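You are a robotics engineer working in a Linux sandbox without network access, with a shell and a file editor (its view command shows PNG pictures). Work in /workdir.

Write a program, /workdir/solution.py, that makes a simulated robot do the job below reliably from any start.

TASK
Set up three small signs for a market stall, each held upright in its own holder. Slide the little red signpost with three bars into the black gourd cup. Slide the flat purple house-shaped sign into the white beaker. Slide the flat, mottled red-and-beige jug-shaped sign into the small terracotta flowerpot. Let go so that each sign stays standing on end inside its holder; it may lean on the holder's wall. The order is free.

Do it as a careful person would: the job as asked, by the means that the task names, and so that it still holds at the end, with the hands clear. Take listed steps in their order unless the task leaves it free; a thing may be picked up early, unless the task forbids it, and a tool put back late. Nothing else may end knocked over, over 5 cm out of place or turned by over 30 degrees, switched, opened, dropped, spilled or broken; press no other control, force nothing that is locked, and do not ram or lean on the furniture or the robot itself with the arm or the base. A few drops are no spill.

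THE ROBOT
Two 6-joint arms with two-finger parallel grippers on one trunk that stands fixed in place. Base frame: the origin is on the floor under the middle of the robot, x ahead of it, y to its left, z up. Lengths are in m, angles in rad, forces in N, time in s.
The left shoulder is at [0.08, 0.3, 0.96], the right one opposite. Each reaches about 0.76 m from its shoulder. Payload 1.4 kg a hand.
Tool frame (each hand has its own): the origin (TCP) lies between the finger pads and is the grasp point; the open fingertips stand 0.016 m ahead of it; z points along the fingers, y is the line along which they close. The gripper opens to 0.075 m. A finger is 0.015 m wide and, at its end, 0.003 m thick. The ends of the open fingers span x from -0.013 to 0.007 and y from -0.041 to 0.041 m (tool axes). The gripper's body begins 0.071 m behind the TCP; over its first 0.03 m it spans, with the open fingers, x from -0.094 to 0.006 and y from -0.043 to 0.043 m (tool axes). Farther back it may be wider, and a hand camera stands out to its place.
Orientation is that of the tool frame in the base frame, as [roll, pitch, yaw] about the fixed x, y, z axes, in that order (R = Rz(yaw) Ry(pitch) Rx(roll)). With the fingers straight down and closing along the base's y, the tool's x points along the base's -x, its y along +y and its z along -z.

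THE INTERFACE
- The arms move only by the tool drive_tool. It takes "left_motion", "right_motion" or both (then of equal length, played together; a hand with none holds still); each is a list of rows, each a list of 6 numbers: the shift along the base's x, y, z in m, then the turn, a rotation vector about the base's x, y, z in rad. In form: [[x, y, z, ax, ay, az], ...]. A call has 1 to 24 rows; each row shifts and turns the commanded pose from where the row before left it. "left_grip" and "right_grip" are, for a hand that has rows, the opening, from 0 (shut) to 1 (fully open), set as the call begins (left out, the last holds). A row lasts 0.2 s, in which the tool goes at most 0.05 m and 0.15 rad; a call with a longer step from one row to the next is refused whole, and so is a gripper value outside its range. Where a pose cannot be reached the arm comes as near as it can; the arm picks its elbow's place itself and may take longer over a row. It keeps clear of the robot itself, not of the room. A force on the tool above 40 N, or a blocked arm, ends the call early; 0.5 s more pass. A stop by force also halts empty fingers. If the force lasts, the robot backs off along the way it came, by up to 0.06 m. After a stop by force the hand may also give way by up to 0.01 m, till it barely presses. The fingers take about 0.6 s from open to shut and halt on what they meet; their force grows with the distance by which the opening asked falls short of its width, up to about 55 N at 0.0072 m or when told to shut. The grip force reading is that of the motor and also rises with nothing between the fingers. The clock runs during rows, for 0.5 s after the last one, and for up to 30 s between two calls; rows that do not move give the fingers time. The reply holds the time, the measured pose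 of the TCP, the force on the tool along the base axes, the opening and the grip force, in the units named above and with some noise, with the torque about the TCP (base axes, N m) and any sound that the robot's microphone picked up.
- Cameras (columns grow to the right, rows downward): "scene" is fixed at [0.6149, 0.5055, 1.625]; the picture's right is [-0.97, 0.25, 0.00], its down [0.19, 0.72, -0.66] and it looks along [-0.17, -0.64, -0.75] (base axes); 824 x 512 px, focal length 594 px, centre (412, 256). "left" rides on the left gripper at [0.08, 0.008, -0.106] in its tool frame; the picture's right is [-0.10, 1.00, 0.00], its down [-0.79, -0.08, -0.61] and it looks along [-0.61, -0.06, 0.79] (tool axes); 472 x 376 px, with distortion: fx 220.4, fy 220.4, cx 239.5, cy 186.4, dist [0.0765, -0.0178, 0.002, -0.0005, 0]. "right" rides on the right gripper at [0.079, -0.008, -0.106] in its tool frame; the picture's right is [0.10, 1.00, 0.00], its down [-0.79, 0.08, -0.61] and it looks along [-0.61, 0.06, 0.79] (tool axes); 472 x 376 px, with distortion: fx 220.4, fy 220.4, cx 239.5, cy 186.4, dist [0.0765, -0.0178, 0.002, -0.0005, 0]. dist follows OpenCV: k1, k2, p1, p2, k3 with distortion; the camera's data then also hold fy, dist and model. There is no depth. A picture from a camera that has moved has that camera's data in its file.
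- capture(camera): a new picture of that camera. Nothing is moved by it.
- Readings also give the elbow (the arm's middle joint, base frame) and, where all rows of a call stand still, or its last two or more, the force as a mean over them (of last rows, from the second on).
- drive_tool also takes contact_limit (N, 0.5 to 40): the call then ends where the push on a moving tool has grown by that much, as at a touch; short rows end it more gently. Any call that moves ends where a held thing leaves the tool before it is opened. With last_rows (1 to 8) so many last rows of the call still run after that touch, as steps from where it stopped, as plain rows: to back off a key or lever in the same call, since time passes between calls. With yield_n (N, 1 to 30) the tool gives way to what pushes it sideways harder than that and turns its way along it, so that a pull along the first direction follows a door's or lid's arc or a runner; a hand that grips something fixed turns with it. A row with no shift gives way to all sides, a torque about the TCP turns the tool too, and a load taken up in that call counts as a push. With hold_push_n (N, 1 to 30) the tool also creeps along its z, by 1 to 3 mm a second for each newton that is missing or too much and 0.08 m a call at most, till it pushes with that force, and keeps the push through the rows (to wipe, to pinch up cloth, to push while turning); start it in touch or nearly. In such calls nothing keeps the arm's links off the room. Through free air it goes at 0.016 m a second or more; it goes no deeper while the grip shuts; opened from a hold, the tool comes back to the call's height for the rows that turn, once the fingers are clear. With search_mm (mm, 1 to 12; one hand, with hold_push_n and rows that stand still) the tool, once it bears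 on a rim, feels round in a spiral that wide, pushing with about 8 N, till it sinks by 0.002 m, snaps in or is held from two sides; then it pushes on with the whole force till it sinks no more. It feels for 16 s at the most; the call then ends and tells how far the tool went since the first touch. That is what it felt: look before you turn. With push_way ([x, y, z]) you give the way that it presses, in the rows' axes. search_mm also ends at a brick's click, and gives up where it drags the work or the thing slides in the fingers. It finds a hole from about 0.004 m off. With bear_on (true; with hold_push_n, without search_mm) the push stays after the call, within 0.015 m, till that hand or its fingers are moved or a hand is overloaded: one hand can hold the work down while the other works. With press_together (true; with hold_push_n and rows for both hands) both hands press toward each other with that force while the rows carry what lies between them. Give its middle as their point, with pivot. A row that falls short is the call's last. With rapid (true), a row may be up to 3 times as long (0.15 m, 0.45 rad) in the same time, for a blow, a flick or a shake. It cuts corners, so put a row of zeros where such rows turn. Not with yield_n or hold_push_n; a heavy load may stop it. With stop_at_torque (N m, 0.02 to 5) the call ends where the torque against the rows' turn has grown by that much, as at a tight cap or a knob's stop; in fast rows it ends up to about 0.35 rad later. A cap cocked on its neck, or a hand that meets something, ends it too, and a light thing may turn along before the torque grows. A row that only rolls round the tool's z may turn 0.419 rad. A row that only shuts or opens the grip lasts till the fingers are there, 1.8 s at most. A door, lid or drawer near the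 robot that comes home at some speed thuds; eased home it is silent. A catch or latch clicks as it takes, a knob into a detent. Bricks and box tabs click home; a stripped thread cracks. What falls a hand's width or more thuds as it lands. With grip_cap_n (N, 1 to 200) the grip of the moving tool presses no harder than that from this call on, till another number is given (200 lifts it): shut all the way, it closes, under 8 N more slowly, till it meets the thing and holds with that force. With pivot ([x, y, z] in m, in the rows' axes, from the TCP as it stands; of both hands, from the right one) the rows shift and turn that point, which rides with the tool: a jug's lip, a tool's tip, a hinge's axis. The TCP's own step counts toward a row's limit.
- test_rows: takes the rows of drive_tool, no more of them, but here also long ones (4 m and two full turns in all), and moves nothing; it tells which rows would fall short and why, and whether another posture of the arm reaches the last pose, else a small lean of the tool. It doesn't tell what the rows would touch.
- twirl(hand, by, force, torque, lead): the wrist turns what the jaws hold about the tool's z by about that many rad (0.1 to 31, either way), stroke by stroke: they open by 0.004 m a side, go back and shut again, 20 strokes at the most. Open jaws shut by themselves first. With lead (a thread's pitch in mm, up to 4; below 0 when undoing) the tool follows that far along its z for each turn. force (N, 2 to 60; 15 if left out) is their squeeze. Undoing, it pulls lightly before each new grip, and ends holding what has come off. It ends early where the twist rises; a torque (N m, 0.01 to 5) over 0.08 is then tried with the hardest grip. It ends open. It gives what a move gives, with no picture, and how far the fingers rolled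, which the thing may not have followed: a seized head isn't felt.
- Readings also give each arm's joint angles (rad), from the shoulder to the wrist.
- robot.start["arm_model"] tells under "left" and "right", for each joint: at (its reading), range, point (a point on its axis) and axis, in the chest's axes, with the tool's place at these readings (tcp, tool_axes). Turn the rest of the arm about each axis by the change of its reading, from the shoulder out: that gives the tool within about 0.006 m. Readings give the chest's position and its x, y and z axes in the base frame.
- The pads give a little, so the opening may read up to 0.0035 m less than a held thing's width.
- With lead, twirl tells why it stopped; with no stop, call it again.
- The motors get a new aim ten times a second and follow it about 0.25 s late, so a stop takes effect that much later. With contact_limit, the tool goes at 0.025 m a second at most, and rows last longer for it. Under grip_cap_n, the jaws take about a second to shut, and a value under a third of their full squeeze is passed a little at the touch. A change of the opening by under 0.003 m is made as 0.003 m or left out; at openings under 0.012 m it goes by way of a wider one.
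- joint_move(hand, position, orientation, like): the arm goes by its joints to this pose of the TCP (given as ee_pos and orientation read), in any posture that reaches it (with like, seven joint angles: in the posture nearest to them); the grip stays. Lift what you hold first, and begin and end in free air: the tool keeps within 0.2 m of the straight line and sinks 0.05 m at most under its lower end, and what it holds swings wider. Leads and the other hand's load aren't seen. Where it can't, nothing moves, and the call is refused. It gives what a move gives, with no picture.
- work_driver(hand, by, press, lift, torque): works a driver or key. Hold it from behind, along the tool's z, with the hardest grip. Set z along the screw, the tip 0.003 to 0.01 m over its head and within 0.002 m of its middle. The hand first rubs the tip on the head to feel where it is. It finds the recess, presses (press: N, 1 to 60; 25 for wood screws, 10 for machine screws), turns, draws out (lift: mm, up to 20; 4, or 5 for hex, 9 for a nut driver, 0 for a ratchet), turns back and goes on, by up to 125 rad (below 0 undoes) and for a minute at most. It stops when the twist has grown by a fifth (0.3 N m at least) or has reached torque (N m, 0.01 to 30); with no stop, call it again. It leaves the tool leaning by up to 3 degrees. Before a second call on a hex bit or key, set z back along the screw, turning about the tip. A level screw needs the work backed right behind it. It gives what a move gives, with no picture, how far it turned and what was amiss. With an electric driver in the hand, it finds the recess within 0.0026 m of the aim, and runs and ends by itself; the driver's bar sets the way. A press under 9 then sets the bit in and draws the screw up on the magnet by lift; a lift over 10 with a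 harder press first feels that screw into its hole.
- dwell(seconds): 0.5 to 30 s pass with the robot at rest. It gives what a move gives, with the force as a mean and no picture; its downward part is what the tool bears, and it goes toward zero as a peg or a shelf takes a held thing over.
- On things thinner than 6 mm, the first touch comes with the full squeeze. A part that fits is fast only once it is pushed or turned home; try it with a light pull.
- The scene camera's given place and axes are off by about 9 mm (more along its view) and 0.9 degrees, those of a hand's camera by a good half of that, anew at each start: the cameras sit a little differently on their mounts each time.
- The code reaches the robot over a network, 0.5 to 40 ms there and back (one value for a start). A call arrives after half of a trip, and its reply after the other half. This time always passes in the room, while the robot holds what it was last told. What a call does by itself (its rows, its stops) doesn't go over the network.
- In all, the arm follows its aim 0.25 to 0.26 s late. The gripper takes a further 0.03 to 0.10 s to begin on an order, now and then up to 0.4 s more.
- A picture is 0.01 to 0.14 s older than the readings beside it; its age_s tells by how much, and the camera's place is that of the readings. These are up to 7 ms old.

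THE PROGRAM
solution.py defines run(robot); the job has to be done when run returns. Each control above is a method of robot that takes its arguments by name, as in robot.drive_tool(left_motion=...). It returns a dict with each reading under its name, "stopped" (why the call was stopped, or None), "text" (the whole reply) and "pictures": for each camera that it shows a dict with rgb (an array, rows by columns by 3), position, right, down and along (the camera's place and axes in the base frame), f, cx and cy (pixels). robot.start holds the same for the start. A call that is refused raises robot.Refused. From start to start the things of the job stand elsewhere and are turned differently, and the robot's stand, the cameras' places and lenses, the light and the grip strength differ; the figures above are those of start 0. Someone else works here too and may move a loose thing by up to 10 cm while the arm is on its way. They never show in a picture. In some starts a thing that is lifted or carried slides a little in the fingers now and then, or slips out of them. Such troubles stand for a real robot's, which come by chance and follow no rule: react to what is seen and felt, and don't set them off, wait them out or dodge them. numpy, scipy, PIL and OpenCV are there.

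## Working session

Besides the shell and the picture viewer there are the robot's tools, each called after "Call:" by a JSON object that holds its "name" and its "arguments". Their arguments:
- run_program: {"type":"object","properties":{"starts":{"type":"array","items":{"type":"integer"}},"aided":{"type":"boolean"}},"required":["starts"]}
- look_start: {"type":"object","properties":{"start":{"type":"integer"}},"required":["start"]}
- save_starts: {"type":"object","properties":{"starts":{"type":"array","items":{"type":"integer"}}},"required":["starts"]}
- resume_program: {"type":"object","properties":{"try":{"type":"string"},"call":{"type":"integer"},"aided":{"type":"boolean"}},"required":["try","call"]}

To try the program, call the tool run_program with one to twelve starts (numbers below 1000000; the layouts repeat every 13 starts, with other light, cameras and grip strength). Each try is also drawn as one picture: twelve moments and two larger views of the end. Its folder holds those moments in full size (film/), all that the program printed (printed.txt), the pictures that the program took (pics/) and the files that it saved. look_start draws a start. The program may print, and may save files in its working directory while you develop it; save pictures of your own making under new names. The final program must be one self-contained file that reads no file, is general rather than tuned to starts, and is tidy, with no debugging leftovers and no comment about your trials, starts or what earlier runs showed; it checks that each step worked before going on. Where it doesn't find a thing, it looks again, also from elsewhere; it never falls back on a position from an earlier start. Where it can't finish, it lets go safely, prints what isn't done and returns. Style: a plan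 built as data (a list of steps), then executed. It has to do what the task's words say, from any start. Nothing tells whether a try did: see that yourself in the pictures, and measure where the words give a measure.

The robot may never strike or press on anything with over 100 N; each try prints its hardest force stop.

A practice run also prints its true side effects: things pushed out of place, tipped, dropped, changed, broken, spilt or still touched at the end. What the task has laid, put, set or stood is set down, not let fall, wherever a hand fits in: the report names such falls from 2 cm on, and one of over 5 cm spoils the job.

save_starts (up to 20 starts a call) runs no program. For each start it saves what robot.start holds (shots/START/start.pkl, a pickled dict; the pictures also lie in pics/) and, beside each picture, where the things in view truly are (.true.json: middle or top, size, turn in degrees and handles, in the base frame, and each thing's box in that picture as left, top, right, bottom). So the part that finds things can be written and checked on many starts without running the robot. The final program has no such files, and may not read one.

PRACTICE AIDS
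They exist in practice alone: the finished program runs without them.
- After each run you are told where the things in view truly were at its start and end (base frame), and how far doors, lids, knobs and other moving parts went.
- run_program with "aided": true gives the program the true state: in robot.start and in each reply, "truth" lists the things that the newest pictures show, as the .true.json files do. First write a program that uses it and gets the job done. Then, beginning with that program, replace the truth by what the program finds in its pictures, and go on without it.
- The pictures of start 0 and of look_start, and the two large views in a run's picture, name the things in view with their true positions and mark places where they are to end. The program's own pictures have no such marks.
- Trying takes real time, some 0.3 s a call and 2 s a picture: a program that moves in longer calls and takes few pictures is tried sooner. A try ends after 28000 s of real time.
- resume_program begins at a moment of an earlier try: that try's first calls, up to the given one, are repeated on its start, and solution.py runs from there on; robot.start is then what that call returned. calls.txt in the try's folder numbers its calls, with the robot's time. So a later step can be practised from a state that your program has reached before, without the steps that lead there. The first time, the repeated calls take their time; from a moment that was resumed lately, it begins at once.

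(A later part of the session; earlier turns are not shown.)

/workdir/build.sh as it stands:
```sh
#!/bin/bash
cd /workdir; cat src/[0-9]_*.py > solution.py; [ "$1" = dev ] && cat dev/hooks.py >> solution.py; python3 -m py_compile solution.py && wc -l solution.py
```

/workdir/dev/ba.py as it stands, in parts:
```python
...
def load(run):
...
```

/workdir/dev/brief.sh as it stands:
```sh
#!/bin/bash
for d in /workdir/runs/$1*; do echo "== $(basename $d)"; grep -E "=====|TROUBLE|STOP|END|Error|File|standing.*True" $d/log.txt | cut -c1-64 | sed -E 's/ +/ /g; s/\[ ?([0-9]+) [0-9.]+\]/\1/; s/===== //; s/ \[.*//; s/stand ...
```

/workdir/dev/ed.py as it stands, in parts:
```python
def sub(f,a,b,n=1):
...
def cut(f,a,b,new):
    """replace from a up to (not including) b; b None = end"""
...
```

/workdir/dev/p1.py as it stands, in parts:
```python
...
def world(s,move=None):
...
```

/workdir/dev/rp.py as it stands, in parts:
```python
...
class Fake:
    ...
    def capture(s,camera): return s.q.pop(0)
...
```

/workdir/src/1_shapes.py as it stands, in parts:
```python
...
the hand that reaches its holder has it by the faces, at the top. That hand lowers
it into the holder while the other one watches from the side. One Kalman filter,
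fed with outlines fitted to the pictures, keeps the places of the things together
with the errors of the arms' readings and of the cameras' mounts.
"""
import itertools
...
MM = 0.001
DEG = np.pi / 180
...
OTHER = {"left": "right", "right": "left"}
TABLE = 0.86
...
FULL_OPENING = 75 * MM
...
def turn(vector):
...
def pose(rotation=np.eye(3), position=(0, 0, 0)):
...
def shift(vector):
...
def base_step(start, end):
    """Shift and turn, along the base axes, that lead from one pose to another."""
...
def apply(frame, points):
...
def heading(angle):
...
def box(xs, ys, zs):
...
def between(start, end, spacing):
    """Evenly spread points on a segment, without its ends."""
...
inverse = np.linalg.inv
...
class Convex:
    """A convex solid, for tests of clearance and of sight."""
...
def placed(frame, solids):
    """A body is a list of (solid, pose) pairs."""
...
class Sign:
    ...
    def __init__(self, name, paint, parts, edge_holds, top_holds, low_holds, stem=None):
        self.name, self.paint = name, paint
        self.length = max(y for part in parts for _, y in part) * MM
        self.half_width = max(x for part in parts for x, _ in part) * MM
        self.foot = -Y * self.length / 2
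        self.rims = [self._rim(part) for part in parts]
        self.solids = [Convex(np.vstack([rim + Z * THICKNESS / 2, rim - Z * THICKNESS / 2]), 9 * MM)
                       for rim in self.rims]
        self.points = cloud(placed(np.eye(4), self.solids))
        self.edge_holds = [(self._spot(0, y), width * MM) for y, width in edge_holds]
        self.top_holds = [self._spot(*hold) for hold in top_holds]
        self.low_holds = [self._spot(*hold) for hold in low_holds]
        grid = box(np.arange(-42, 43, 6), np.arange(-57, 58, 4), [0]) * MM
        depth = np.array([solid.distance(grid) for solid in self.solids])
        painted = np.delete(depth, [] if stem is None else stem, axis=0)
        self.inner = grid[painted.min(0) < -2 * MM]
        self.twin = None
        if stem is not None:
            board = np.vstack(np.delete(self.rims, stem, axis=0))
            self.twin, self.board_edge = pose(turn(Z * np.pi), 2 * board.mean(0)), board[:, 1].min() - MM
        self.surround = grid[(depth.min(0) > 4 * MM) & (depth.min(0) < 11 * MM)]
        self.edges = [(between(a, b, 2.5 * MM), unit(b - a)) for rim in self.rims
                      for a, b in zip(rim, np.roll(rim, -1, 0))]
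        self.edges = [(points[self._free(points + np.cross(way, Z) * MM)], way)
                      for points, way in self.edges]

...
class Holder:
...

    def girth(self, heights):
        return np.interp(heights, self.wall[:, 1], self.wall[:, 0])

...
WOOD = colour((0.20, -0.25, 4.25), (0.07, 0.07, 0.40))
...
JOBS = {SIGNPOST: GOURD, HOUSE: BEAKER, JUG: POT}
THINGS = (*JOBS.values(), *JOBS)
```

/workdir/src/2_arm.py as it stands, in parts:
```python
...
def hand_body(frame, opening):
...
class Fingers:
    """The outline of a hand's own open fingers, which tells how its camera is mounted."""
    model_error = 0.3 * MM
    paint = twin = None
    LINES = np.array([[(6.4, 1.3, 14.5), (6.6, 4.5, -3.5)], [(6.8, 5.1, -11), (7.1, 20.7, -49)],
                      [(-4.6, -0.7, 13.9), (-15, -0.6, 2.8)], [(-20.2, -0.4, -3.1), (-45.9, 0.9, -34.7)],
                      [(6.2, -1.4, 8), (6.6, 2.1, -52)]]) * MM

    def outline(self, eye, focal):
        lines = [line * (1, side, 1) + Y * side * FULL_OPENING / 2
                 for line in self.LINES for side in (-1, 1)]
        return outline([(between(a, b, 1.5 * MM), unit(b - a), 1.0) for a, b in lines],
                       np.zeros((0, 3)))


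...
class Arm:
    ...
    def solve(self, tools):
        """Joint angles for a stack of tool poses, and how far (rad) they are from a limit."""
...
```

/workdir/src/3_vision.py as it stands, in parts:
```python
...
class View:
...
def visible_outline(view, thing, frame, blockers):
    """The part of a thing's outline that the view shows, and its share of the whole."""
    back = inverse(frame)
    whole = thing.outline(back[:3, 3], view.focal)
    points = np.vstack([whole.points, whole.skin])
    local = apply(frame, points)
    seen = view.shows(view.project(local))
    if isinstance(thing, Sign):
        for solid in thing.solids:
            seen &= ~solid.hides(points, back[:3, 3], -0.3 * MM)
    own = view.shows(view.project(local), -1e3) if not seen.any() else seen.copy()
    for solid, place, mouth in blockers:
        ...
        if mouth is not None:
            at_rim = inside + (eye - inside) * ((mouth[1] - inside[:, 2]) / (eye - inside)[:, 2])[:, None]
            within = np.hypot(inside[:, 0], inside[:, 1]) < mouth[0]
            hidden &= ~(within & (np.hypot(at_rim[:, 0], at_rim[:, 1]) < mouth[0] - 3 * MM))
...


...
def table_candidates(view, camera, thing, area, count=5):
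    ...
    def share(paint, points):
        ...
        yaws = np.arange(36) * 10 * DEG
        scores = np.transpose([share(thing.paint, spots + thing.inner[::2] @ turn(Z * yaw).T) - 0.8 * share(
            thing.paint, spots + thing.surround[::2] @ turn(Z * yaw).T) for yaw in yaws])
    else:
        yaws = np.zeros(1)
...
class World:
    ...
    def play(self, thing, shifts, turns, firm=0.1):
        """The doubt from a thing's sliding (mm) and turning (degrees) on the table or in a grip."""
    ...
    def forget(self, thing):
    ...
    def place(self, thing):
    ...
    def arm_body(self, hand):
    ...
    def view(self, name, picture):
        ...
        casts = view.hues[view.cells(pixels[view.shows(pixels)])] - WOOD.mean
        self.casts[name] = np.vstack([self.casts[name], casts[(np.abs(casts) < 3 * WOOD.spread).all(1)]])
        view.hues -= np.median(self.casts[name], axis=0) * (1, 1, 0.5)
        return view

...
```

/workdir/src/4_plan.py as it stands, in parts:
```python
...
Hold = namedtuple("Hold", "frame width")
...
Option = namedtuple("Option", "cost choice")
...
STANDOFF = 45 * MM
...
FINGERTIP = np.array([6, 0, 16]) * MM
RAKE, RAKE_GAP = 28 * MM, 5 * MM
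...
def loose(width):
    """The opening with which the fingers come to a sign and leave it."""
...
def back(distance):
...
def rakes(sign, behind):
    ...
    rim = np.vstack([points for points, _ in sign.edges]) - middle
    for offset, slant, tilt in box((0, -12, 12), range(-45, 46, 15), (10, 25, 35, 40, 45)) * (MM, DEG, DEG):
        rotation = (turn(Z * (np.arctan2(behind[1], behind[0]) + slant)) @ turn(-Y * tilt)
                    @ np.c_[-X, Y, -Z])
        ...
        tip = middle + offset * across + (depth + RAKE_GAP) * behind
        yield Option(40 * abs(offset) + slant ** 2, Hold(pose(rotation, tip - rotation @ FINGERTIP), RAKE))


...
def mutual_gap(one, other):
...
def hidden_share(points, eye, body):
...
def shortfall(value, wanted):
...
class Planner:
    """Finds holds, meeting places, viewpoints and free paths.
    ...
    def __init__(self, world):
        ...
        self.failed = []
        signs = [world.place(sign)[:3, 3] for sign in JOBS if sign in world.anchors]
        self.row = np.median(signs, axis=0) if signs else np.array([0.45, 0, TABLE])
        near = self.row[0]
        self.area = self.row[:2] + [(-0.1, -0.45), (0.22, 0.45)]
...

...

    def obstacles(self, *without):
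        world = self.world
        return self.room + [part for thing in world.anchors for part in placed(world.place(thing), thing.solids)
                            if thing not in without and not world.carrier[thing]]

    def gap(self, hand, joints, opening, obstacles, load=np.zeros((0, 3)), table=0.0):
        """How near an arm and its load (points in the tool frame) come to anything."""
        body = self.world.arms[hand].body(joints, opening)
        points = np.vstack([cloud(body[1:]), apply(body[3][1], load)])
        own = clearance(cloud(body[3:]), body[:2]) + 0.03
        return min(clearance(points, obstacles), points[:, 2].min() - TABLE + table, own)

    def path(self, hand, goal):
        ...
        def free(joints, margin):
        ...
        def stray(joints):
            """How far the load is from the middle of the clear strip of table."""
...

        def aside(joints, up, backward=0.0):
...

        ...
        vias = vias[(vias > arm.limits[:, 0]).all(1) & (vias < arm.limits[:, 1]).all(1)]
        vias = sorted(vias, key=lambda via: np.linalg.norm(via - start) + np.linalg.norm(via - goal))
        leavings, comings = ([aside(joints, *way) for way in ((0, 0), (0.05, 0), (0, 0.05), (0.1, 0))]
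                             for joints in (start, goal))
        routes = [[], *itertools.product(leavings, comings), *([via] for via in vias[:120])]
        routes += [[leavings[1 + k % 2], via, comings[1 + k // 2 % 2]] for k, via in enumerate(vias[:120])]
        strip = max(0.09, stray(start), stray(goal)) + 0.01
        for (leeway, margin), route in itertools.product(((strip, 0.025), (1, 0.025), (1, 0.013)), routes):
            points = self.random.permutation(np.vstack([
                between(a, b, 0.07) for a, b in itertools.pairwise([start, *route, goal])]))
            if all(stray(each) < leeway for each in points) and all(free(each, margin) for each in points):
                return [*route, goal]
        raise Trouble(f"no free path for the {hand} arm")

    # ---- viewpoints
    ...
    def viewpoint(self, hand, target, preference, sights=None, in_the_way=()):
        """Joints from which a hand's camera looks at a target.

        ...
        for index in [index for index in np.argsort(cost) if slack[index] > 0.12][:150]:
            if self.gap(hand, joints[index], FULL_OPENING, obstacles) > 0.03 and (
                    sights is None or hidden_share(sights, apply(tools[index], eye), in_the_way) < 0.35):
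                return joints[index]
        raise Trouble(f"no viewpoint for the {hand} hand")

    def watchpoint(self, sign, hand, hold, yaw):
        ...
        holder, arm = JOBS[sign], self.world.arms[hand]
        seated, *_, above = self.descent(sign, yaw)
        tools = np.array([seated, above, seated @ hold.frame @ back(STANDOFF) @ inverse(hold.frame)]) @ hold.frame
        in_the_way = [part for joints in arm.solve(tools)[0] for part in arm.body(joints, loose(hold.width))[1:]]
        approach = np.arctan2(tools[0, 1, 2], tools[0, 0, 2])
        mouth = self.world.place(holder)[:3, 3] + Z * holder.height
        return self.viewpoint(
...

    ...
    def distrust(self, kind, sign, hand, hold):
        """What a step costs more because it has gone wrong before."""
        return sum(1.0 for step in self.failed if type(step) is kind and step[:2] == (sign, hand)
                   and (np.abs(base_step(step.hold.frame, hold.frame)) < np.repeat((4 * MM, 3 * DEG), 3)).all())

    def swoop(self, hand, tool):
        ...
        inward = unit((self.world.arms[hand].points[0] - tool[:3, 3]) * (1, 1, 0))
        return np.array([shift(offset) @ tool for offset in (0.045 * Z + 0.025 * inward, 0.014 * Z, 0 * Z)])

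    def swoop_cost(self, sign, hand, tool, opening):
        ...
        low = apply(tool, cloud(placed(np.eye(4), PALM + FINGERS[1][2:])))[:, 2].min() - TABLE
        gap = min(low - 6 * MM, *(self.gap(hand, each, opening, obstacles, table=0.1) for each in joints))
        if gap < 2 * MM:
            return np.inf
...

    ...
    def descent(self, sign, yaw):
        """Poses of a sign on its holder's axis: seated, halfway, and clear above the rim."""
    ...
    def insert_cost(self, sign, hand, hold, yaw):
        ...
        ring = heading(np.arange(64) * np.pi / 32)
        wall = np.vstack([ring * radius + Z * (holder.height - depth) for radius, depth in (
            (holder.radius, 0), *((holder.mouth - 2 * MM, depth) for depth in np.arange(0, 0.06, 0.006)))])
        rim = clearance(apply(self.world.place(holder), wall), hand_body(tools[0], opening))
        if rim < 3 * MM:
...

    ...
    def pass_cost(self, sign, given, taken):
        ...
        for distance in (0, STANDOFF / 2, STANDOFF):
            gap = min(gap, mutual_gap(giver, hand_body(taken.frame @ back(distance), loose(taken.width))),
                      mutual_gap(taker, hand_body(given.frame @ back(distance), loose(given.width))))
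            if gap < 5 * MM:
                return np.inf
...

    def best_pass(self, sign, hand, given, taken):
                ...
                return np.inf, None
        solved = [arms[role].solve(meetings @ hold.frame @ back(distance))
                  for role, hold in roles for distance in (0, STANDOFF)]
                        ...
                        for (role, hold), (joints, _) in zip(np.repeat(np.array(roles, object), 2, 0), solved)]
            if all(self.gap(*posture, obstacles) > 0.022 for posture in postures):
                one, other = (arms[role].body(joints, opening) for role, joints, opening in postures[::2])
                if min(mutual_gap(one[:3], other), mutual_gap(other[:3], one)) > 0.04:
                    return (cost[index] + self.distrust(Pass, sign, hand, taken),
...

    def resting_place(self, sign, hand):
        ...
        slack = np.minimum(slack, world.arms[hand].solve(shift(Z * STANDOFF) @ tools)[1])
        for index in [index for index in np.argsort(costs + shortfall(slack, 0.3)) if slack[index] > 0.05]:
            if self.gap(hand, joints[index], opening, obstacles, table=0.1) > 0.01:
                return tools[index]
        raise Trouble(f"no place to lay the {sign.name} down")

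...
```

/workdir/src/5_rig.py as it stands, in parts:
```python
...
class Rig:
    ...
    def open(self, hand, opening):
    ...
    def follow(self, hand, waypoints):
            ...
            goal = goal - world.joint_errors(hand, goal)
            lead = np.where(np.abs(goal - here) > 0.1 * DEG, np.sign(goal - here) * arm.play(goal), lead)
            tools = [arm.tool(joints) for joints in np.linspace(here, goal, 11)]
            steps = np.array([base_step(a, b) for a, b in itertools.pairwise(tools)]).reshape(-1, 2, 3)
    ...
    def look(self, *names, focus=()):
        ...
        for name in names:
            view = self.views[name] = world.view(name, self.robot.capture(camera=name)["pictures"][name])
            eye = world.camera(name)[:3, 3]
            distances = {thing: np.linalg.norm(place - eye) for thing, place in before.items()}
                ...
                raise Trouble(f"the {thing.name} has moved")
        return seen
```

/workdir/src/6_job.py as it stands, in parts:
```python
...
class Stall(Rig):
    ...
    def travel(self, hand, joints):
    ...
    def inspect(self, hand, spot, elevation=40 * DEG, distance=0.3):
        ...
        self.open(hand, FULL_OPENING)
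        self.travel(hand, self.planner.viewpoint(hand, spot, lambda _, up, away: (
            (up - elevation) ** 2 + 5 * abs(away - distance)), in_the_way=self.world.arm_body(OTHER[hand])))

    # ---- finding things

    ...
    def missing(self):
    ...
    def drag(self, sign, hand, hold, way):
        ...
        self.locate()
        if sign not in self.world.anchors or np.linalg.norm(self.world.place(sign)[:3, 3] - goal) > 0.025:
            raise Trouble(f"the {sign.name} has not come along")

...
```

View /workdir/runs/012_start23/film.png

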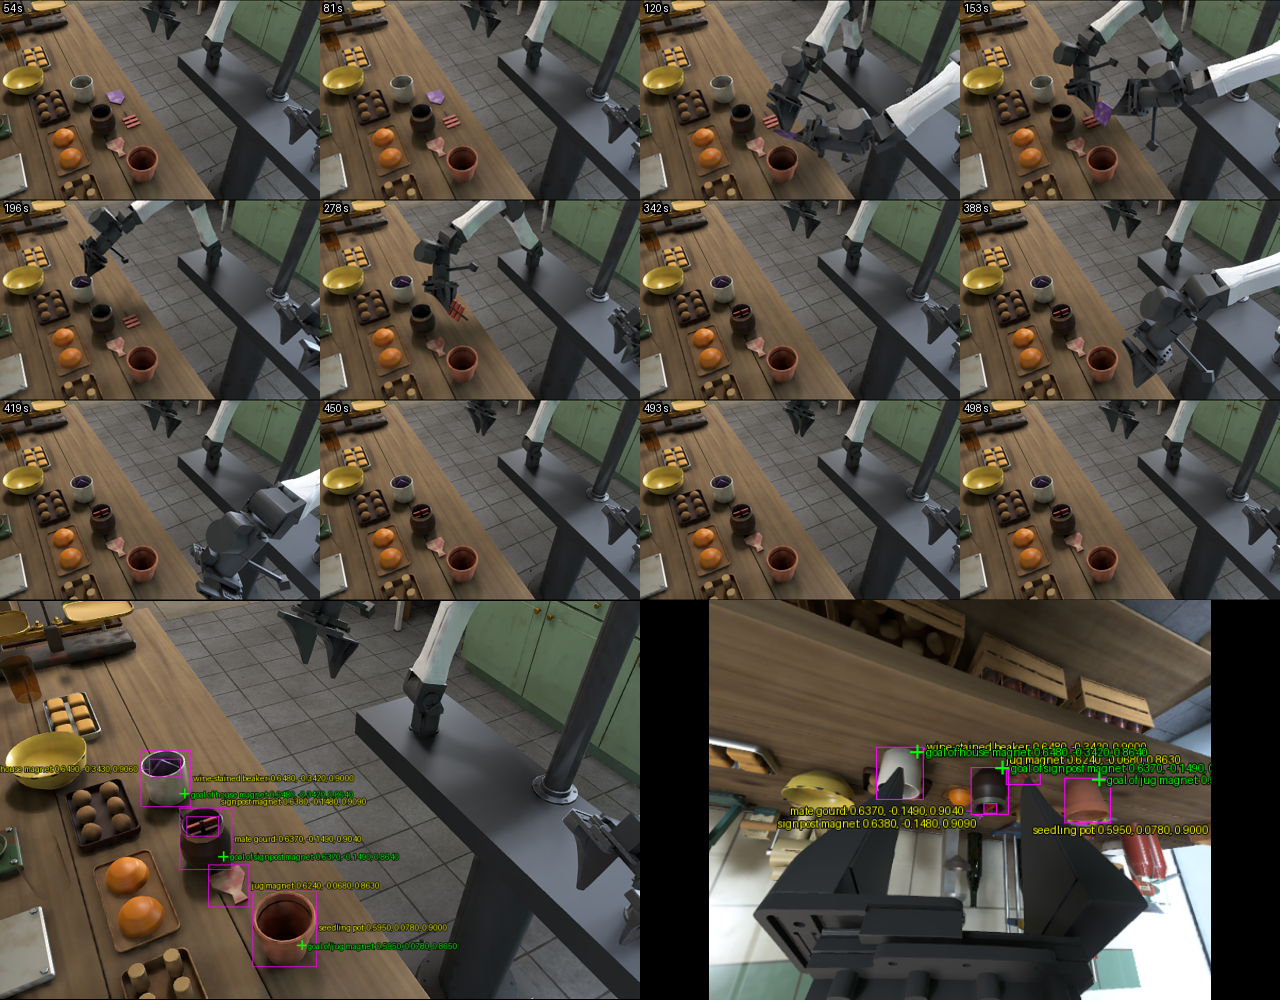

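```bash
cd /workdir; python3 - <<'E'
import json
L=json.load(open('dev/layouts.json'))
for k,l in (L.items() if isinstance(L,dict) else enumerate(L)):
    print(k, l)
E
cat dev/p5.py dev/ed.py
```

```text
0 {'post': [0.54, -0.05, 0.863], 'house': [0.54, -0.177, 0.863], 'jug': [0.54, 0.082, 0.863], 'gourd': [0.635, -0.032, 0.904], 'beaker': [0.592, -0.29, 0.9], 'pot': [0.643, 0.146, 0.9]}
1 {'post': [0.44, -0.05, 0.863], 'house': [0.44, -0.177, 0.863], 'jug': [0.44, 0.082, 0.863], 'gourd': [0.533, -0.087, 0.904], 'beaker': [0.466, -0.29, 0.9], 'pot': [0.532, 0.247, 0.9]}
2 {'post': [0.44, -0.1, 0.863], 'house': [0.44, -0.227, 0.863], 'jug': [0.44, 0.032, 0.863], 'gourd': [0.562, -0.062, 0.904], 'beaker': [0.546, -0.226, 0.9], 'pot': [0.559, 0.097, 0.9]}
3 {'post': [0.49, 0.0, 0.863], 'house': [0.49, -0.127, 0.863], 'jug': [0.49, 0.132, 0.863], 'gourd': [0.615, 0.135, 0.904], 'beaker': [0.59, -0.105, 0.9], 'pot': [0.516, 0.255, 0.9]}
4 {'post': [0.44, 0.05, 0.863], 'house': [0.44, -0.077, 0.863], 'jug': [0.44, 0.182, 0.863], 'gourd': [0.546, 0.022, 0.864], 'beaker': [0.498, -0.208, 0.9], 'pot': [0.547, 0.294, 0.9]}
5 {'post': [0.44, -0.05, 0.863], 'house': [0.44, -0.177, 0.863], 'jug': [0.44, 0.082, 0.863], 'gourd': [0.558, -0.006, 0.904], 'beaker': [0.539, -0.21, 0.9], 'pot': [0.508, 0.2, 0.9]}
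6 {'post': [0.49, 0.0, 0.863], 'house': [0.49, -0.127, 0.863], 'jug': [0.49, 0.132, 0.863], 'gourd': [0.589, 0.056, 0.904], 'beaker': [0.605, -0.119, 0.9], 'pot': [0.605, 0.274, 0.9]}
7 {'post': [0.44, -0.05, 0.863], 'house': [0.44, -0.177, 0.863], 'jug': [0.44, 0.082, 0.863], 'gourd': [0.543, -0.128, 0.904], 'beaker': [0.555, -0.334, 0.9], 'pot': [0.55, 0.065, 0.9]}
8 {'post': [0.54, 0.0, 0.863], 'house': [0.54, -0.127, 0.863], 'jug': [0.54, 0.132, 0.863], 'gourd': [0.646, 0.022, 0.904], 'beaker': [0.639, -0.138, 0.9], 'pot': [0.63, 0.271, 0.9]}
9 {'post': [0.39, 0.0, 0.863], 'house': [0.39, -0.127, 0.863], 'jug': [0.39, 0.132, 0.863], 'gourd': [0.492, -0.011, 0.864], 'beaker': [0.455, -0.264, 0.9], 'pot': [0.5, 0.121, 0.9]}
10 {'post': [0.54, -0.15, 0.863], 'house': [0.54, -0.277, 0.863], 'jug': [0.54, -0.018, 0.863], 'gourd': [0.637, -0.149, 0.904], 'beaker': [0.648, -0.342, 0.9], 'pot': [0.595, 0.078, 0.9]}
11 {'post': [0.39, -0.05, 0.863], 'house': [0.39, -0.177, 0.863], 'jug': [0.39, 0.082, 0.863], 'gourd': [0.503, -0.068, 0.904], 'beaker': [0.499, -0.184, 0.9], 'pot': [0.493, 0.092, 0.9]}
12 {'post': [0.39, -0.1, 0.863], 'house': [0.39, -0.227, 0.863], 'jug': [0.39, 0.032, 0.863], 'gourd': [0.509, -0.134, 0.904], 'beaker': [0.515, -0.313, 0.9], 'pot': [0.499, 0.033, 0.9]}
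from p1 import *
rng=np.random.default_rng(int(sys.argv[1])); res=[]
far=[s for s in range(13) if world(s).place(JUG)[0,3]>0.48]
while len(res)<int(sys.argv[2]):
    s=rng.choice(far) if rng.random()<.8 else rng.integers(13); W=world(s); P=Planner(W); sign=list(JOBS)[rng.integers(3)]
    d=heading(rng.uniform(-1.3,1.3))*rng.uniform(.06,.10); yaw=rng.normal(0,.06)
    f=shift(d)@W.place(sign)@pose(turn(Z*yaw)); pts=apply(f,sign.points)
    g=clearance(pts,P.obstacles(sign))
    if g<0.002: continue
    W.put(sign,f,spread(1,1))
    for o in JOBS:
        if o is not sign: W.forget(o)
    line='%d %s x%.2f dx%.0f dy%.0f gap%.0f:'%(s,KEY[sign],f[0,3],d[0]*1e3,d[1]*1e3,g*1e3); ok=False
    for k in range(3):
        r=P.route(sign) if P.beginnings(sign) else None
        if r and r.steps: ok=True; line+=' route %.1f'%r.cost; break
        t0=time.time(); dr=P.best_drag(sign)
        if not dr: break
        line+=f' drag {dr[0].hand} {(dr[0].way*1e3).round()} c{P.drag_cost(*dr[0]):.1f} tilt{np.degrees(np.arccos(-dr[0].hold.frame[2,2])):.0f} {time.time()-t0:.0f}s'; W.put(sign,shift(dr[0].way*.85)@W.place(sign),spread(1,1))
    res.append(ok)
    if 'drag' in line or not ok: print('OK  ' if ok else 'FAIL',line,flush=True)
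print(np.mean(res))
def sub(f,a,b,n=1):
    import glob
    f=glob.glob(f'/workdir/src/{f}_*.py')[0] if len(str(f))==1 else '/workdir/'+f
    s=open(f).read(); assert s.count(a)>=1,(f,a); open(f,'w').write(s.replace(a,b) if n==0 else s.replace(a,b,n))
def cut(f,a,b,new):
    """replace from a up to (not including) b; b None = end"""
    import glob
    f=glob.glob(f'/workdir/src/{f}_*.py')[0] if len(str(f))==1 else '/workdir/'+f
    s=open(f).read(); i=s.index(a); j=len(s) if b is None else s.index(b,i); open(f,'w').write(s[:i]+new+s[j:])
```

```bash
cd /workdir/dev; python3 - <<'E'
from ed import *
sub(4,'''        signs = [world.place(sign)[:3, 3] for sign in JOBS if sign in world.anchors]
        self.row = np.median(signs, axis=0) if signs else np.array([0.45, 0, TABLE])
''','''        fronts = [world.place(thing)[:3, 3] - 0.1 * X * isinstance(thing, Holder) for thing in world.anchors]
        self.row = np.median(fronts, axis=0) if fronts else np.array([0.45, 0, TABLE])
''')
E
cd ..; ./build.sh dev
```

```text
1851 solution.py
```

Call:
{"name": "resume_program", "arguments": {"try": "010_start23", "call": 200, "aided": true}}

```text
start 23: the program ran to its end; ended at 550 s after 136 calls; force stops 0; side effects: none; picture: runs/013_start23/film.png
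truly, at the start (base frame, m): signpost magnet middle [0.54, -0.15, 0.863], turned 0.0 degrees; house magnet middle [0.54, -0.277, 0.863], turned 0.0 degrees; jug magnet middle [0.54, -0.018, 0.863], turned 0.0 degrees; wine-stained beaker middle [0.648, -0.342, 0.9], turned -110.0 degrees; mate gourd middle [0.637, -0.149, 0.904], turned -66.0 degrees; seedling pot middle [0.595, 0.078, 0.9], turned 179.0 degrees; walnut middle [0.752, -0.29, 0.879], turned 122.0 degrees; walnut middle [0.751, -0.34, 0.879], turned -65.0 degrees; walnut middle [0.753, -0.39, 0.879], turned 174.0 degrees; cap tin middle [0.778, 0.29, 0.868], turned -90.0 degrees; walnut dish middle [0.778, -0.34, 0.869], turned -90.0 degrees; wine cork middle [0.753, 0.141, 0.885], turned 79.0 degrees; orange half middle [0.774, -0.167, 0.88], turned -10.0 degrees; walnut middle [0.804, -0.29, 0.879], turned -48.0 degrees; walnut middle [0.804, -0.339, 0.879], turned 25.0 degrees; orange tray middle [0.773, -0.12, 0.864], turned -90.0 degrees
truly, at the end (base frame, m): signpost magnet middle [0.638, -0.148, 0.909], turned 2.0 degrees; mate gourd top [0.637, -0.149, 0.864], turned -66.0 degrees; house magnet middle [0.649, -0.343, 0.906], turned 1.0 degrees; stained cup top [0.648, -0.342, 0.864], turned -110.0 degrees; jug magnet middle [0.596, 0.079, 0.922], turned 1.0 degrees; small pot top [0.596, 0.078, 0.865], turned 179.0 degrees; wine-stained beaker middle [0.648, -0.342, 0.9], turned -110.0 degrees; mate gourd middle [0.637, -0.149, 0.904], turned -66.0 degrees; seedling pot middle [0.596, 0.078, 0.9], turned 179.0 degrees
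resumed ['stopped', 'text', 'clock', 'left_ee_pos', 'left_orientation', 'left_wrist_force', 'left_torque', 'left_gripper_width', 'left_finger_force', 'left_joint angles', 'left_elbow', 'right_ee_pos', 'right_orientation', 'right_wrist_force', 'right_torque', 'right_gripper_width', 'right_finger_force', 'right_joint angles', 'right_elbow', "right joints allow a turn about the tool's z of", 'chest position', 'chest axes', 'truth', 'pictures', 'arm_model'] []
Not done: the red signpost does not stand in the black gourd cup.
Not done: the purple house sign does not stand in the white beaker.
```

```bash
cd /workdir; dev/brief.sh 013; sed -n '/PLAN/,$p' runs/013_start23/log.txt | grep -v "look\|rel est" | cut -c1-170 | head -70
```

```text
== 013_start23
4 !! the black gourd cup has moved;50 drag jug right dir[ 6.6 2.6 -7.1] cam-0.7 way;68 pick jug right;83 pass jug left;100 insert jug left yaw0;127 OK;133 END 317 s real;
[ 50 438.7] PLAN drag jug right dir[ 6.6  2.6 -7.1] cam-0.7 way[-105.6  -80.     0. ]
[ 50 438.7] ===== drag jug right dir[ 6.6  2.6 -7.1] cam-0.7 way[-105.6  -80.     0. ]
[ 52 442.8] path right 3 to [62.5 -5.3 92.1]
[ 56 450.6] glide r [-0.5  0.1 -3.3] [-0.1  0.5  0.2] F [-5.7, -1.8, -1.9]
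[ 58 452.1] glide r [-0.5  1.  -0.3] [ 0.1  0.3 -0.2] F [-9.8, -3.6, -0.6]
[ 60 453.4] glide r [-0.4 -0.3 -0.7] [0.4 0.3 0.1] F [2.1, 0.9, 0.9]
[ 61 454.3] glide r [-1.6  0.7 -5.1] [-0.2  0.6  0.1] F [7.0, 3.2, 6.9]
[ 62 457.0] glide r [-6.8 -3.7 -7.1] [-1.   1.9  0.2] F [4.9, 1.8, 0.3]
[ 63 458.0] glide r [5.  1.9 4.9] [ 0.7 -1.3 -0.2] F [-1.5, -0.3, -1.2]
[ 64 459.3] glide r [2.4 1.  4.5] [ 0.5 -0.7 -0.1] F [4.3, 2.0, 0.3]
[ 64 459.3] path right 1 to [ 31. -33. 108.]
[ 66 462.7] search scene post False False
[ 66 462.7] search scene house False False
[ 66 462.7] search scene jug True [ 519.1 -129.6]
[ 68 464.9] search scene post False False
[ 68 464.9] search scene house False False
[ 68 464.9] PLAN pick jug right [ 0. 18. 14.] tilt32 cam-1 ; pass jug left [-8.1 68.9  0. ] a-26 at[ 55.1   7.6 100.4] ; insert jug left yaw0
[ 68 464.9] ===== pick jug right [ 0. 18. 14.] tilt32 cam-1
[ 70 467.2] path right 1 to [ 49.6 -15.7  92.3]
[ 74 473.2] glide r [-1.  -1.8 -0.5] [ 0.1  0.6 -0.7] F [-6.8, -2.5, -1.0]
[ 75 474.2] glide r [-1.3 -1.1 -0.8] [-0.2  0.3  0. ] F [-1.6, -0.2, 0.4]
[ 77 475.5] glide r [ 0.9  0.1 -0. ] [ 0.2 -0.4  0.1] F [0.9, 0.5, 1.5]
[ 79 476.6] glide r [ 0.4 -0.3 -1.5] [-0.3 -0.2 -0.1] F [0.6, -0.2, 3.7]
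[ 80 479.1] pinch right 59.1 29.5 F [-3.7, -0.9, 1.5]
[ 80 479.1] grasp jug right tcp in sign [-0.4 18.6 13.5]
[ 81 480.1] glide r [ 0.  -0.9  3.8] [ 0.3  0.  -0.1] F [-3.2, -0.2, -3.1]
[ 82 481.4] glide r [-0.2 -0.3 -1.1] [0.1 0.4 0.1] F [6.4, 0.8, 1.0]
[ 83 481.4] ===== pass jug left [-8.1 68.9  0. ] a-26 at[ 55.1   7.6 100.4]
[ 83 481.4] path right 3 to [54.   5.7 99.5]
[ 86 491.5] path left 1 to [ 51.9  13.  104.2]
[ 90 497.5] glide l [0.4 0.5 0.2] [-0.   0.   0.2] F [5.0, -1.3, 0.4]
[ 91 498.6] glide l [2.6 0.6 4.6] [-0.3 -0.5  0.2] F [-4.2, 0.6, -1.5]
[ 92 499.6] glide l [-1.9 -1.  -0.5] [ 0.1  0.2 -0.5] F [-3.4, 0.9, -0.1]
[ 94 501.1] glide l [ 0.1 -0.2 -1.5] [ 0.3  0.1 -0.2] F [-4.1, 1.8, -0.5]
[ 96 504.1] pinch left 6.2 53.6 F [-3.0, 1.1, -0.5]
[ 96 504.1] grasp jug left tcp in sign [-6. 72.  0.]
[ 98 506.6] glide r [ 0.5 -0.8 -0. ] [-0.1 -0.2 -0.3] F [3.5, 2.0, -1.2]
[100 506.6] ===== insert jug left yaw0
[100 506.6] path right 1 to [ 31. -33. 108.]
[102 512.5] path left 3 to [ 58.7   6.9 103. ]
[103 517.6] path right 1 to [ 55.3  -3.9 102.8]
[107 523.8] glide l [ 0.8 -1.7  0.1] [-0.2 -0.1  0.1] F [-5.1, 1.8, -1.4]
[108 524.8] glide l [-1.3  1.4 -0.7] [-0.   0.3  0. ] F [1.0, -0.8, 1.6]
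[111 526.5] glide l [-0.3  0.1  4.6] [ 0.  -0.4 -0.2] F [-2.1, 0.6, 0.9]
[114 528.2] glide l [ 0.2 -0.4  0.2] [ 0.2 -0.  -0. ] F [1.0, -1.2, 1.9]
[117 529.8] glide l [ 0.4 -0.4  3.1] [-0.1 -0.   0.3] F [-0.2, -0.9, 1.5]
[120 531.3] glide l [ 0.7 -1.   4.4] [-0.2 -0.1 -0.3] F [0.2, 0.0, -2.3]
[121 532.3] glide l [-1.5 -0.2 -5.5] [0.4 0.4 0. ] F [-0.9, 0.1, 1.6]
[122 533.2] glide l [0.3 0.5 2.9] [ 0.  -0.3 -0.1] F [-0.7, -0.3, 0.9]
[124 535.6] glide l [-1.7 -0.4 -0. ] [ 0.1  0.1 -0.2] F [3.0, -2.0, -1.1]
[127 535.6] standing scene jug False
[127 535.6] standing left jug True
[128 539.0] path left 1 to [ 31.  33. 108.]
[129 542.8] path right 1 to [ 31. -33. 108.]
[131 547.3] search scene post False False
[131 547.3] search scene house False False
[131 547.3] PLAN 
[133 549.9] END 317 s real
```

```bash
cd /workdir/dev; cat p1.py; awk 'length>104 {print FILENAME": "FNR": "length}' ../src/*.py; python3 -m pyflakes ../solution.py 2>&1 | head
```

```text
from lib import *
def world(s,move=None):
    st=pickle.load(open(f'../shots/{s}/start.pkl','rb')); W=World(st)
    for t in THINGS:
        p=LAY[str(s%13)][KEY[t]]; W.put(t,shift((p[0],p[1],TABLE+(THICKNESS/2 if isinstance(t,Sign) else 0))),spread(1,0.3))
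    return W
def show(P,step):
    if isinstance(step,Pick):
        f=step.hold.frame; return f"pick {step.hand[0]} y{(f[1,3]+step.sign.length/2)*1e3:.0f} tilt{np.degrees(np.arcsin(f[1,2])):.0f} cam{f[1,0]:+.0f} c{P.pick_cost(*step):.1f}"
    if isinstance(step,Pass):
        f=step.hold.frame; return f"pass {step.hand[0]} ({f[0,3]*1e3:.0f},{(f[1,3]+step.sign.length/2)*1e3:.0f}) a{np.degrees(np.arctan2(f[1,2],f[0,2])):.0f} at{step.meeting[:3,3].round(2)}"
    return f"ins {step.hand[0]} yaw{np.degrees(step.yaw):.0f}"
if __name__=='__main__':
  for s in map(int,sys.argv[1:]):
    W=world(s); P=Planner(W)
    for sign in JOBS:
        t0=time.time(); r=P.route(sign); print(s,KEY[sign],f'{time.time()-t0:.1f}s c{r.cost:.1f}',' | '.join(show(P,x) for x in r.steps))
../src/1_shapes.py: 186: 105
../src/2_arm.py: 32: 105
../src/3_vision.py: 104: 106
../src/3_vision.py: 203: 108
../src/3_vision.py: 366: 105
../src/4_plan.py: 50: 108
../src/4_plan.py: 57: 107
../src/4_plan.py: 109: 109
../src/4_plan.py: 135: 112
../src/4_plan.py: 178: 107
../src/4_plan.py: 180: 107
../src/4_plan.py: 183: 107
../src/4_plan.py: 212: 105
../src/4_plan.py: 220: 114
../src/4_plan.py: 221: 113
../src/4_plan.py: 235: 112
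../src/4_plan.py: 240: 108
../src/4_plan.py: 248: 106
../src/4_plan.py: 304: 107
../src/4_plan.py: 330: 106
../src/4_plan.py: 353: 111
../src/4_plan.py: 355: 106
../src/4_plan.py: 379: 107
../src/5_rig.py: 41: 105
../src/5_rig.py: 104: 105
../src/6_job.py: 49: 108
../src/6_job.py: 153: 106
python3.13: No module named pyflakes
```

```bash
cd /workdir; cp -r src dev/src_bak4; cd dev; python3 - <<'E'
from ed import *
sub(1,'''it into the holder while the other one watches from the side. One Kalman filter,
fed with outlines fitted to the pictures, keeps the places of the things together
with the errors of the arms' readings and of the cameras' mounts.
''','''it into the holder while the other one watches from the side. A sign that lies where
it cannot be pinched is first raked into the open. One Kalman filter, fed with
outlines fitted to the pictures, keeps the places of the things together with the
errors of the arms' readings and of the cameras' mounts.
''')
sub(1,'''            self.twin, self.board_edge = pose(turn(Z * np.pi), 2 * board.mean(0)), board[:, 1].min() - MM
''','''            self.twin = pose(turn(Z * np.pi), 2 * board.mean(0))
            self.board_edge = board[:, 1].min() - MM
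''')
sub(1,'''    def girth(self, heights):''','''    def filling(self, sign):
        """The space that a sign may take up when it stands in this holder."""
        ring = self.mouth * heading(np.arange(8) * np.pi / 4)
        return Convex(np.vstack([ring + Z * self.seat, ring + Z * (self.seat + sign.length)]))

    def girth(self, heights):''')
sub(1,'''THINGS = (*JOBS.values(), *JOBS)
''','''THINGS = (*JOBS.values(), *JOBS)
FILLINGS = {sign: holder.filling(sign) for sign, holder in JOBS.items()}
''')
cut(4,'    def obstacles(self, *without):','    def gap(','''    def obstacles(self, *without):
        """The room and what rests on the table. A sign with no known place may be in its holder."""
        world, body = self.world, list(self.room)
        resting = [thing for thing in world.anchors if not (thing in without or world.carrier[thing])]
        for thing in resting:
            body += placed(world.place(thing), thing.solids)
        return body + [(FILLINGS[sign], world.place(holder)) for sign, holder in JOBS.items()
                       if holder in resting and sign not in world.anchors]

''')
sub(2,'''    LINES = np.array([[(6.4, 1.3, 14.5), (6.6, 4.5, -3.5)], [(6.8, 5.1, -11), (7.1, 20.7, -49)],
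                      [(-4.6, -0.7, 13.9), (-15, -0.6, 2.8)], [(-20.2, -0.4, -3.1), (-45.9, 0.9, -34.7)],
''','''    LINES = np.array([[(6.4, 1.3, 14.5), (6.6, 4.5, -3.5)],
                      [(6.8, 5.1, -11), (7.1, 20.7, -49)],
                      [(-4.6, -0.7, 13.9), (-15, -0.6, 2.8)],
                      [(-20.2, -0.4, -3.1), (-45.9, 0.9, -34.7)],
''')
sub(3,'''            at_rim = inside + (eye - inside) * ((mouth[1] - inside[:, 2]) / (eye - inside)[:, 2])[:, None]
''','''            sight = eye - inside
            at_rim = inside + sight * ((mouth[1] - inside[:, 2]) / sight[:, 2])[:, None]
''')
sub(3,'''        scores = np.transpose([share(thing.paint, spots + thing.inner[::2] @ turn(Z * yaw).T) - 0.8 * share(
            thing.paint, spots + thing.surround[::2] @ turn(Z * yaw).T) for yaw in yaws])
''','''        inside, around = (
            np.transpose([share(thing.paint, spots + points[::2] @ turn(Z * yaw).T) for yaw in yaws])
            for points in (thing.inner, thing.surround))
        scores = inside - 0.8 * around
''')
sub(3,'''        self.casts[name] = np.vstack([self.casts[name], casts[(np.abs(casts) < 3 * WOOD.spread).all(1)]])
''','''        wooden = (np.abs(casts) < 3 * WOOD.spread).all(1)
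        self.casts[name] = np.vstack([self.casts[name], casts[wooden]])
''')
sub(4,'''    for offset, slant, tilt in box((0, -12, 12), range(-45, 46, 15), (10, 25, 35, 40, 45)) * (MM, DEG, DEG):
''','''    choices = box((0, -12, 12), range(-45, 46, 15), (10, 25, 35, 40, 45)) * (MM, DEG, DEG)
    for offset, slant, tilt in choices:
''')
sub(4,'''        yield Option(40 * abs(offset) + slant ** 2, Hold(pose(rotation, tip - rotation @ FINGERTIP), RAKE))
''','''        hold = Hold(pose(rotation, tip - rotation @ FINGERTIP), RAKE)
        yield Option(40 * abs(offset) + slant ** 2, hold)
''')
sub(4,'''        leavings, comings = ([aside(joints, *way) for way in ((0, 0), (0.05, 0), (0, 0.05), (0.1, 0))]
                             for joints in (start, goal))
        routes = [[], *itertools.product(leavings, comings), *([via] for via in vias[:120])]
        routes += [[leavings[1 + k % 2], via, comings[1 + k // 2 % 2]] for k, via in enumerate(vias[:120])]
        strip = max(0.09, stray(start), stray(goal)) + 0.01
        for (leeway, margin), route in itertools.product(((strip, 0.025), (1, 0.025), (1, 0.013)), routes):
            points = self.random.permutation(np.vstack([
                between(a, b, 0.07) for a, b in itertools.pairwise([start, *route, goal])]))
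            if all(stray(each) < leeway for each in points) and all(free(each, margin) for each in points):
                return [*route, goal]
''','''        leavings, comings = ([aside(joints, *way) for way in ((0, 0), (0.05, 0), (0, 0.05), (0.1, 0))]
                             for joints in (start, goal))
        routes = [[], *itertools.product(leavings, comings), *([via] for via in vias)]
        routes += [[leavings[1 + k % 2], via, comings[1 + k // 2 % 2]] for k, via in enumerate(vias)]
        strip = max(0.09, stray(start), stray(goal)) + 0.01
        demands = ((strip, 0.025), (1, 0.025), (1, 0.013))
        for (leeway, margin), route in itertools.product(demands, routes):
            points = self.random.permutation(np.vstack([
                between(a, b, 0.07) for a, b in itertools.pairwise([start, *route, goal])]))
            if max(map(stray, points), default=0) < leeway and all(free(p, margin) for p in points):
                return [*route, goal]
''')
sub(4,'''        vias = sorted(vias, key=lambda via: np.linalg.norm(via - start) + np.linalg.norm(via - goal))
''','''        vias = vias[np.argsort(sum(np.linalg.norm(vias - end, axis=1) for end in (start, goal)))[:120]]
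''')
sub(4,'''            if self.gap(hand, joints[index], FULL_OPENING, obstacles) > 0.03 and (
                    sights is None or hidden_share(sights, apply(tools[index], eye), in_the_way) < 0.35):
                return joints[index]
''','''            if self.gap(hand, joints[index], FULL_OPENING, obstacles) > 0.03:
                if sights is None or hidden_share(sights, apply(tools[index], eye), in_the_way) < 0.35:
                    return joints[index]
''')
sub(4,'''        seated, *_, above = self.descent(sign, yaw)
        tools = np.array([seated, above, seated @ hold.frame @ back(STANDOFF) @ inverse(hold.frame)]) @ hold.frame
        in_the_way = [part for joints in arm.solve(tools)[0] for part in arm.body(joints, loose(hold.width))[1:]]
        approach = np.arctan2(tools[0, 1, 2], tools[0, 0, 2])
''','''        seated, *_, above = self.descent(sign, yaw) @ hold.frame
        postures = arm.solve(np.array([seated, above, seated @ back(STANDOFF)]))[0]
        in_the_way = [part for joints in postures for part in arm.body(joints, loose(hold.width))[1:]]
        approach = np.arctan2(seated[1, 2], seated[0, 2])
''')
sub(4,'''        return sum(1.0 for step in self.failed if type(step) is kind and step[:2] == (sign, hand)
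                   and (np.abs(base_step(step.hold.frame, hold.frame)) < np.repeat((4 * MM, 3 * DEG), 3)).all())
''','''        alike = np.repeat((4 * MM, 3 * DEG), 3)
        return sum((np.abs(base_step(step.hold.frame, hold.frame)) < alike).all()
                   for step in self.failed if type(step) is kind and step[:2] == (sign, hand))
''')
sub(4,'''        return np.array([shift(offset) @ tool for offset in (0.045 * Z + 0.025 * inward, 0.014 * Z, 0 * Z)])
''','''        offsets = (0.045 * Z + 0.025 * inward, 0.014 * Z, 0 * Z)
        return np.array([shift(offset) @ tool for offset in offsets])
''')
sub(4,'''        gap = min(low - 6 * MM, *(self.gap(hand, each, opening, obstacles, table=0.1) for each in joints))
''','''        gaps = [self.gap(hand, each, opening, obstacles, table=0.1) for each in joints]
        gap = min(low - 6 * MM, *gaps)
''')
sub(4,'''        wall = np.vstack([ring * radius + Z * (holder.height - depth) for radius, depth in (
            (holder.radius, 0), *((holder.mouth - 2 * MM, depth) for depth in np.arange(0, 0.06, 0.006)))])
''','''        inside = [ring * (holder.mouth - 2 * MM) - Z * depth for depth in np.arange(0, 0.06, 0.006)]
        wall = np.vstack([ring * holder.radius, *inside]) + Z * holder.height
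''')
sub(4,'''            gap = min(gap, mutual_gap(giver, hand_body(taken.frame @ back(distance), loose(taken.width))),
                      mutual_gap(taker, hand_body(given.frame @ back(distance), loose(given.width))))
''','''            coming, leaving = (hand_body(hold.frame @ back(distance), loose(hold.width))
                               for hold in (taken, given))
            gap = min(gap, mutual_gap(giver, coming), mutual_gap(taker, leaving))
''')
cut(4,'        solved = [arms[role].solve(meetings @ hold.frame @ back(distance))','            if all(self.gap(*posture','''        solved = [(role, loose(hold.width), *arms[role].solve(meetings @ hold.frame @ back(distance)))
                  for role, hold in roles for distance in (0, STANDOFF)]
        slack = np.min([slack for *_, slack in solved], axis=0)
        cost = (3 * shortfall(slack, 0.45) + 4 * (meetings[:, 2, 3] - TABLE)
                + 10 * (self.row[0] + 0.015 - meetings[:, 0, 3]).clip(0))
        obstacles = self.obstacles(sign)
        for index in [index for index in np.argsort(cost) if slack[index] > 0.12][:40]:
            postures = [(role, joints[index], opening) for role, opening, joints, _ in solved]
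''')
sub(4,'''                one, other = (arms[role].body(joints, opening) for role, joints, opening in postures[::2])
''','''                one, other = (arms[role].body(*posture) for role, *posture in postures[::2])
''')
sub(4,'''        for index in [index for index in np.argsort(costs + shortfall(slack, 0.3)) if slack[index] > 0.05]:
            if self.gap(hand, joints[index], opening, obstacles, table=0.1) > 0.01:
''','''        for index in np.argsort(costs + shortfall(slack, 0.3)):
            if slack[index] > 0.05 and self.gap(hand, joints[index], opening, obstacles, table=0.1) > 0.01:
''')
sub(5,'''            lead = np.where(np.abs(goal - here) > 0.1 * DEG, np.sign(goal - here) * arm.play(goal), lead)
''','''            moving = np.abs(goal - here) > 0.1 * DEG
            lead = np.where(moving, np.sign(goal - here) * arm.play(goal), lead)
''')
sub(5,'''            view = self.views[name] = world.view(name, self.robot.capture(camera=name)["pictures"][name])
''','''            picture = self.robot.capture(camera=name)["pictures"][name]
            view = self.views[name] = world.view(name, picture)
''')
sub(6,'''        self.travel(hand, self.planner.viewpoint(hand, spot, lambda _, up, away: (
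            (up - elevation) ** 2 + 5 * abs(away - distance)), in_the_way=self.world.arm_body(OTHER[hand])))
''','''        self.travel(hand, self.planner.viewpoint(
            hand, spot, lambda _, up, away: (up - elevation) ** 2 + 5 * abs(away - distance),
            in_the_way=self.world.arm_body(OTHER[hand])))
''')
sub(6,'''        if sign not in self.world.anchors or np.linalg.norm(self.world.place(sign)[:3, 3] - goal) > 0.025:
''','''        if sign in self.missing() or np.linalg.norm(self.world.place(sign)[:3, 3] - goal) > 0.025:
''')
sub(5,'''        return seen
''','''        return seen

''')
E
cd ..; ./build.sh dev; awk 'length>104 {print FILENAME": "FNR": "length}' src/*.py; cat dev/lib.py | head -20; cd dev; cat > p6.py <<'E'
from p1 import *
for s in range(13):
    out=[]
    for sign in JOBS:
        W=world(s); P=Planner(W)
        a=P.route(sign).cost
        for o in JOBS:
            if o is not sign: W.forget(o)
        out.append(f'{KEY[sign]} {a:.1f}/{P.route(sign).cost:.1f}')
    print(s,*out,flush=True)
E
time python3 p6.py
```

```text
1879 solution.py
src/4_plan.py: 111: 109
src/4_plan.py: 390: 107
import glob,pickle,json,time,sys
for f in sorted(glob.glob('/workdir/src/[0-9]_*.py')): exec(compile(open(f).read(),f,'exec'))
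np.set_printoptions(suppress=True,linewidth=200,precision=3)
from mont import mont
LAY=json.load(open('/workdir/dev/layouts.json')); KEY={SIGNPOST:'post',HOUSE:'house',JUG:'jug',GOURD:'gourd',BEAKER:'beaker',POT:'pot'}
def draw(W,name,view,rgb,z=2,things=None,hands=False):
    im=cv2.resize(np.ascontiguousarray(rgb[...,::-1]),None,fx=z,fy=z,interpolation=cv2.INTER_CUBIC); back=inverse(W.camera(name))
    L=[(t,back@W.place(t),W.blockers(name,t)) for t in (things or W.anchors) if t in W.anchors]
    if name in HANDS: L.append((OPEN_FINGERS,back@W.tool(name),[]))
    for t,f,b in L:
        sh,_=visible_outline(view,t,f,b)
        for p in view.project(apply(f,sh.points)): cv2.circle(im,tuple((((p+.5)*z-.5)*16).astype(int).tolist()),10,(0,255,0),-1,cv2.LINE_AA,4)
    if hands:
        for h in HANDS:
            for p in view.project(apply(back,cloud(W.arm_body(h)))): cv2.circle(im,tuple(((p+.5)*z).clip(-9,9999).astype(int).tolist()),1,(255,255,0),-1)
    return im
0 post 9.9/9.9 house 7.5/7.5 jug 8.1/8.1
1 post 4.0/4.0 house 6.4/6.4 jug 3.0/3.0
2 post 3.4/3.6 house 6.4/6.4 jug 2.8/2.8
3 post 2.9/3.2 house 6.8/6.8 jug 6.1/6.1
4 post 3.2/3.2 house 4.7/4.7 jug 6.1/6.1
5 post 3.1/3.1 house 5.6/5.6 jug 3.0/3.0
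6 post 3.3/3.3 house 6.1/6.1 jug 5.7/5.7
7 post 3.6/3.6 house 5.9/5.9 jug 3.4/3.4
8 post 7.3/7.3 house 9.1/9.1 jug 6.2/6.4
9 post 3.1/3.1 house 4.4/4.7 jug 3.1/3.1
10 post 8.4/8.5 house 6.5/6.5 jug 3.6/3.6
11 post 3.1/3.1 house 5.2/5.4 jug 3.2/3.2
12 post 3.6/3.6 house 5.6/5.6 jug 2.8/2.8
real	2m12.716s
user	2m11.402s
sys	0m1.432s
```

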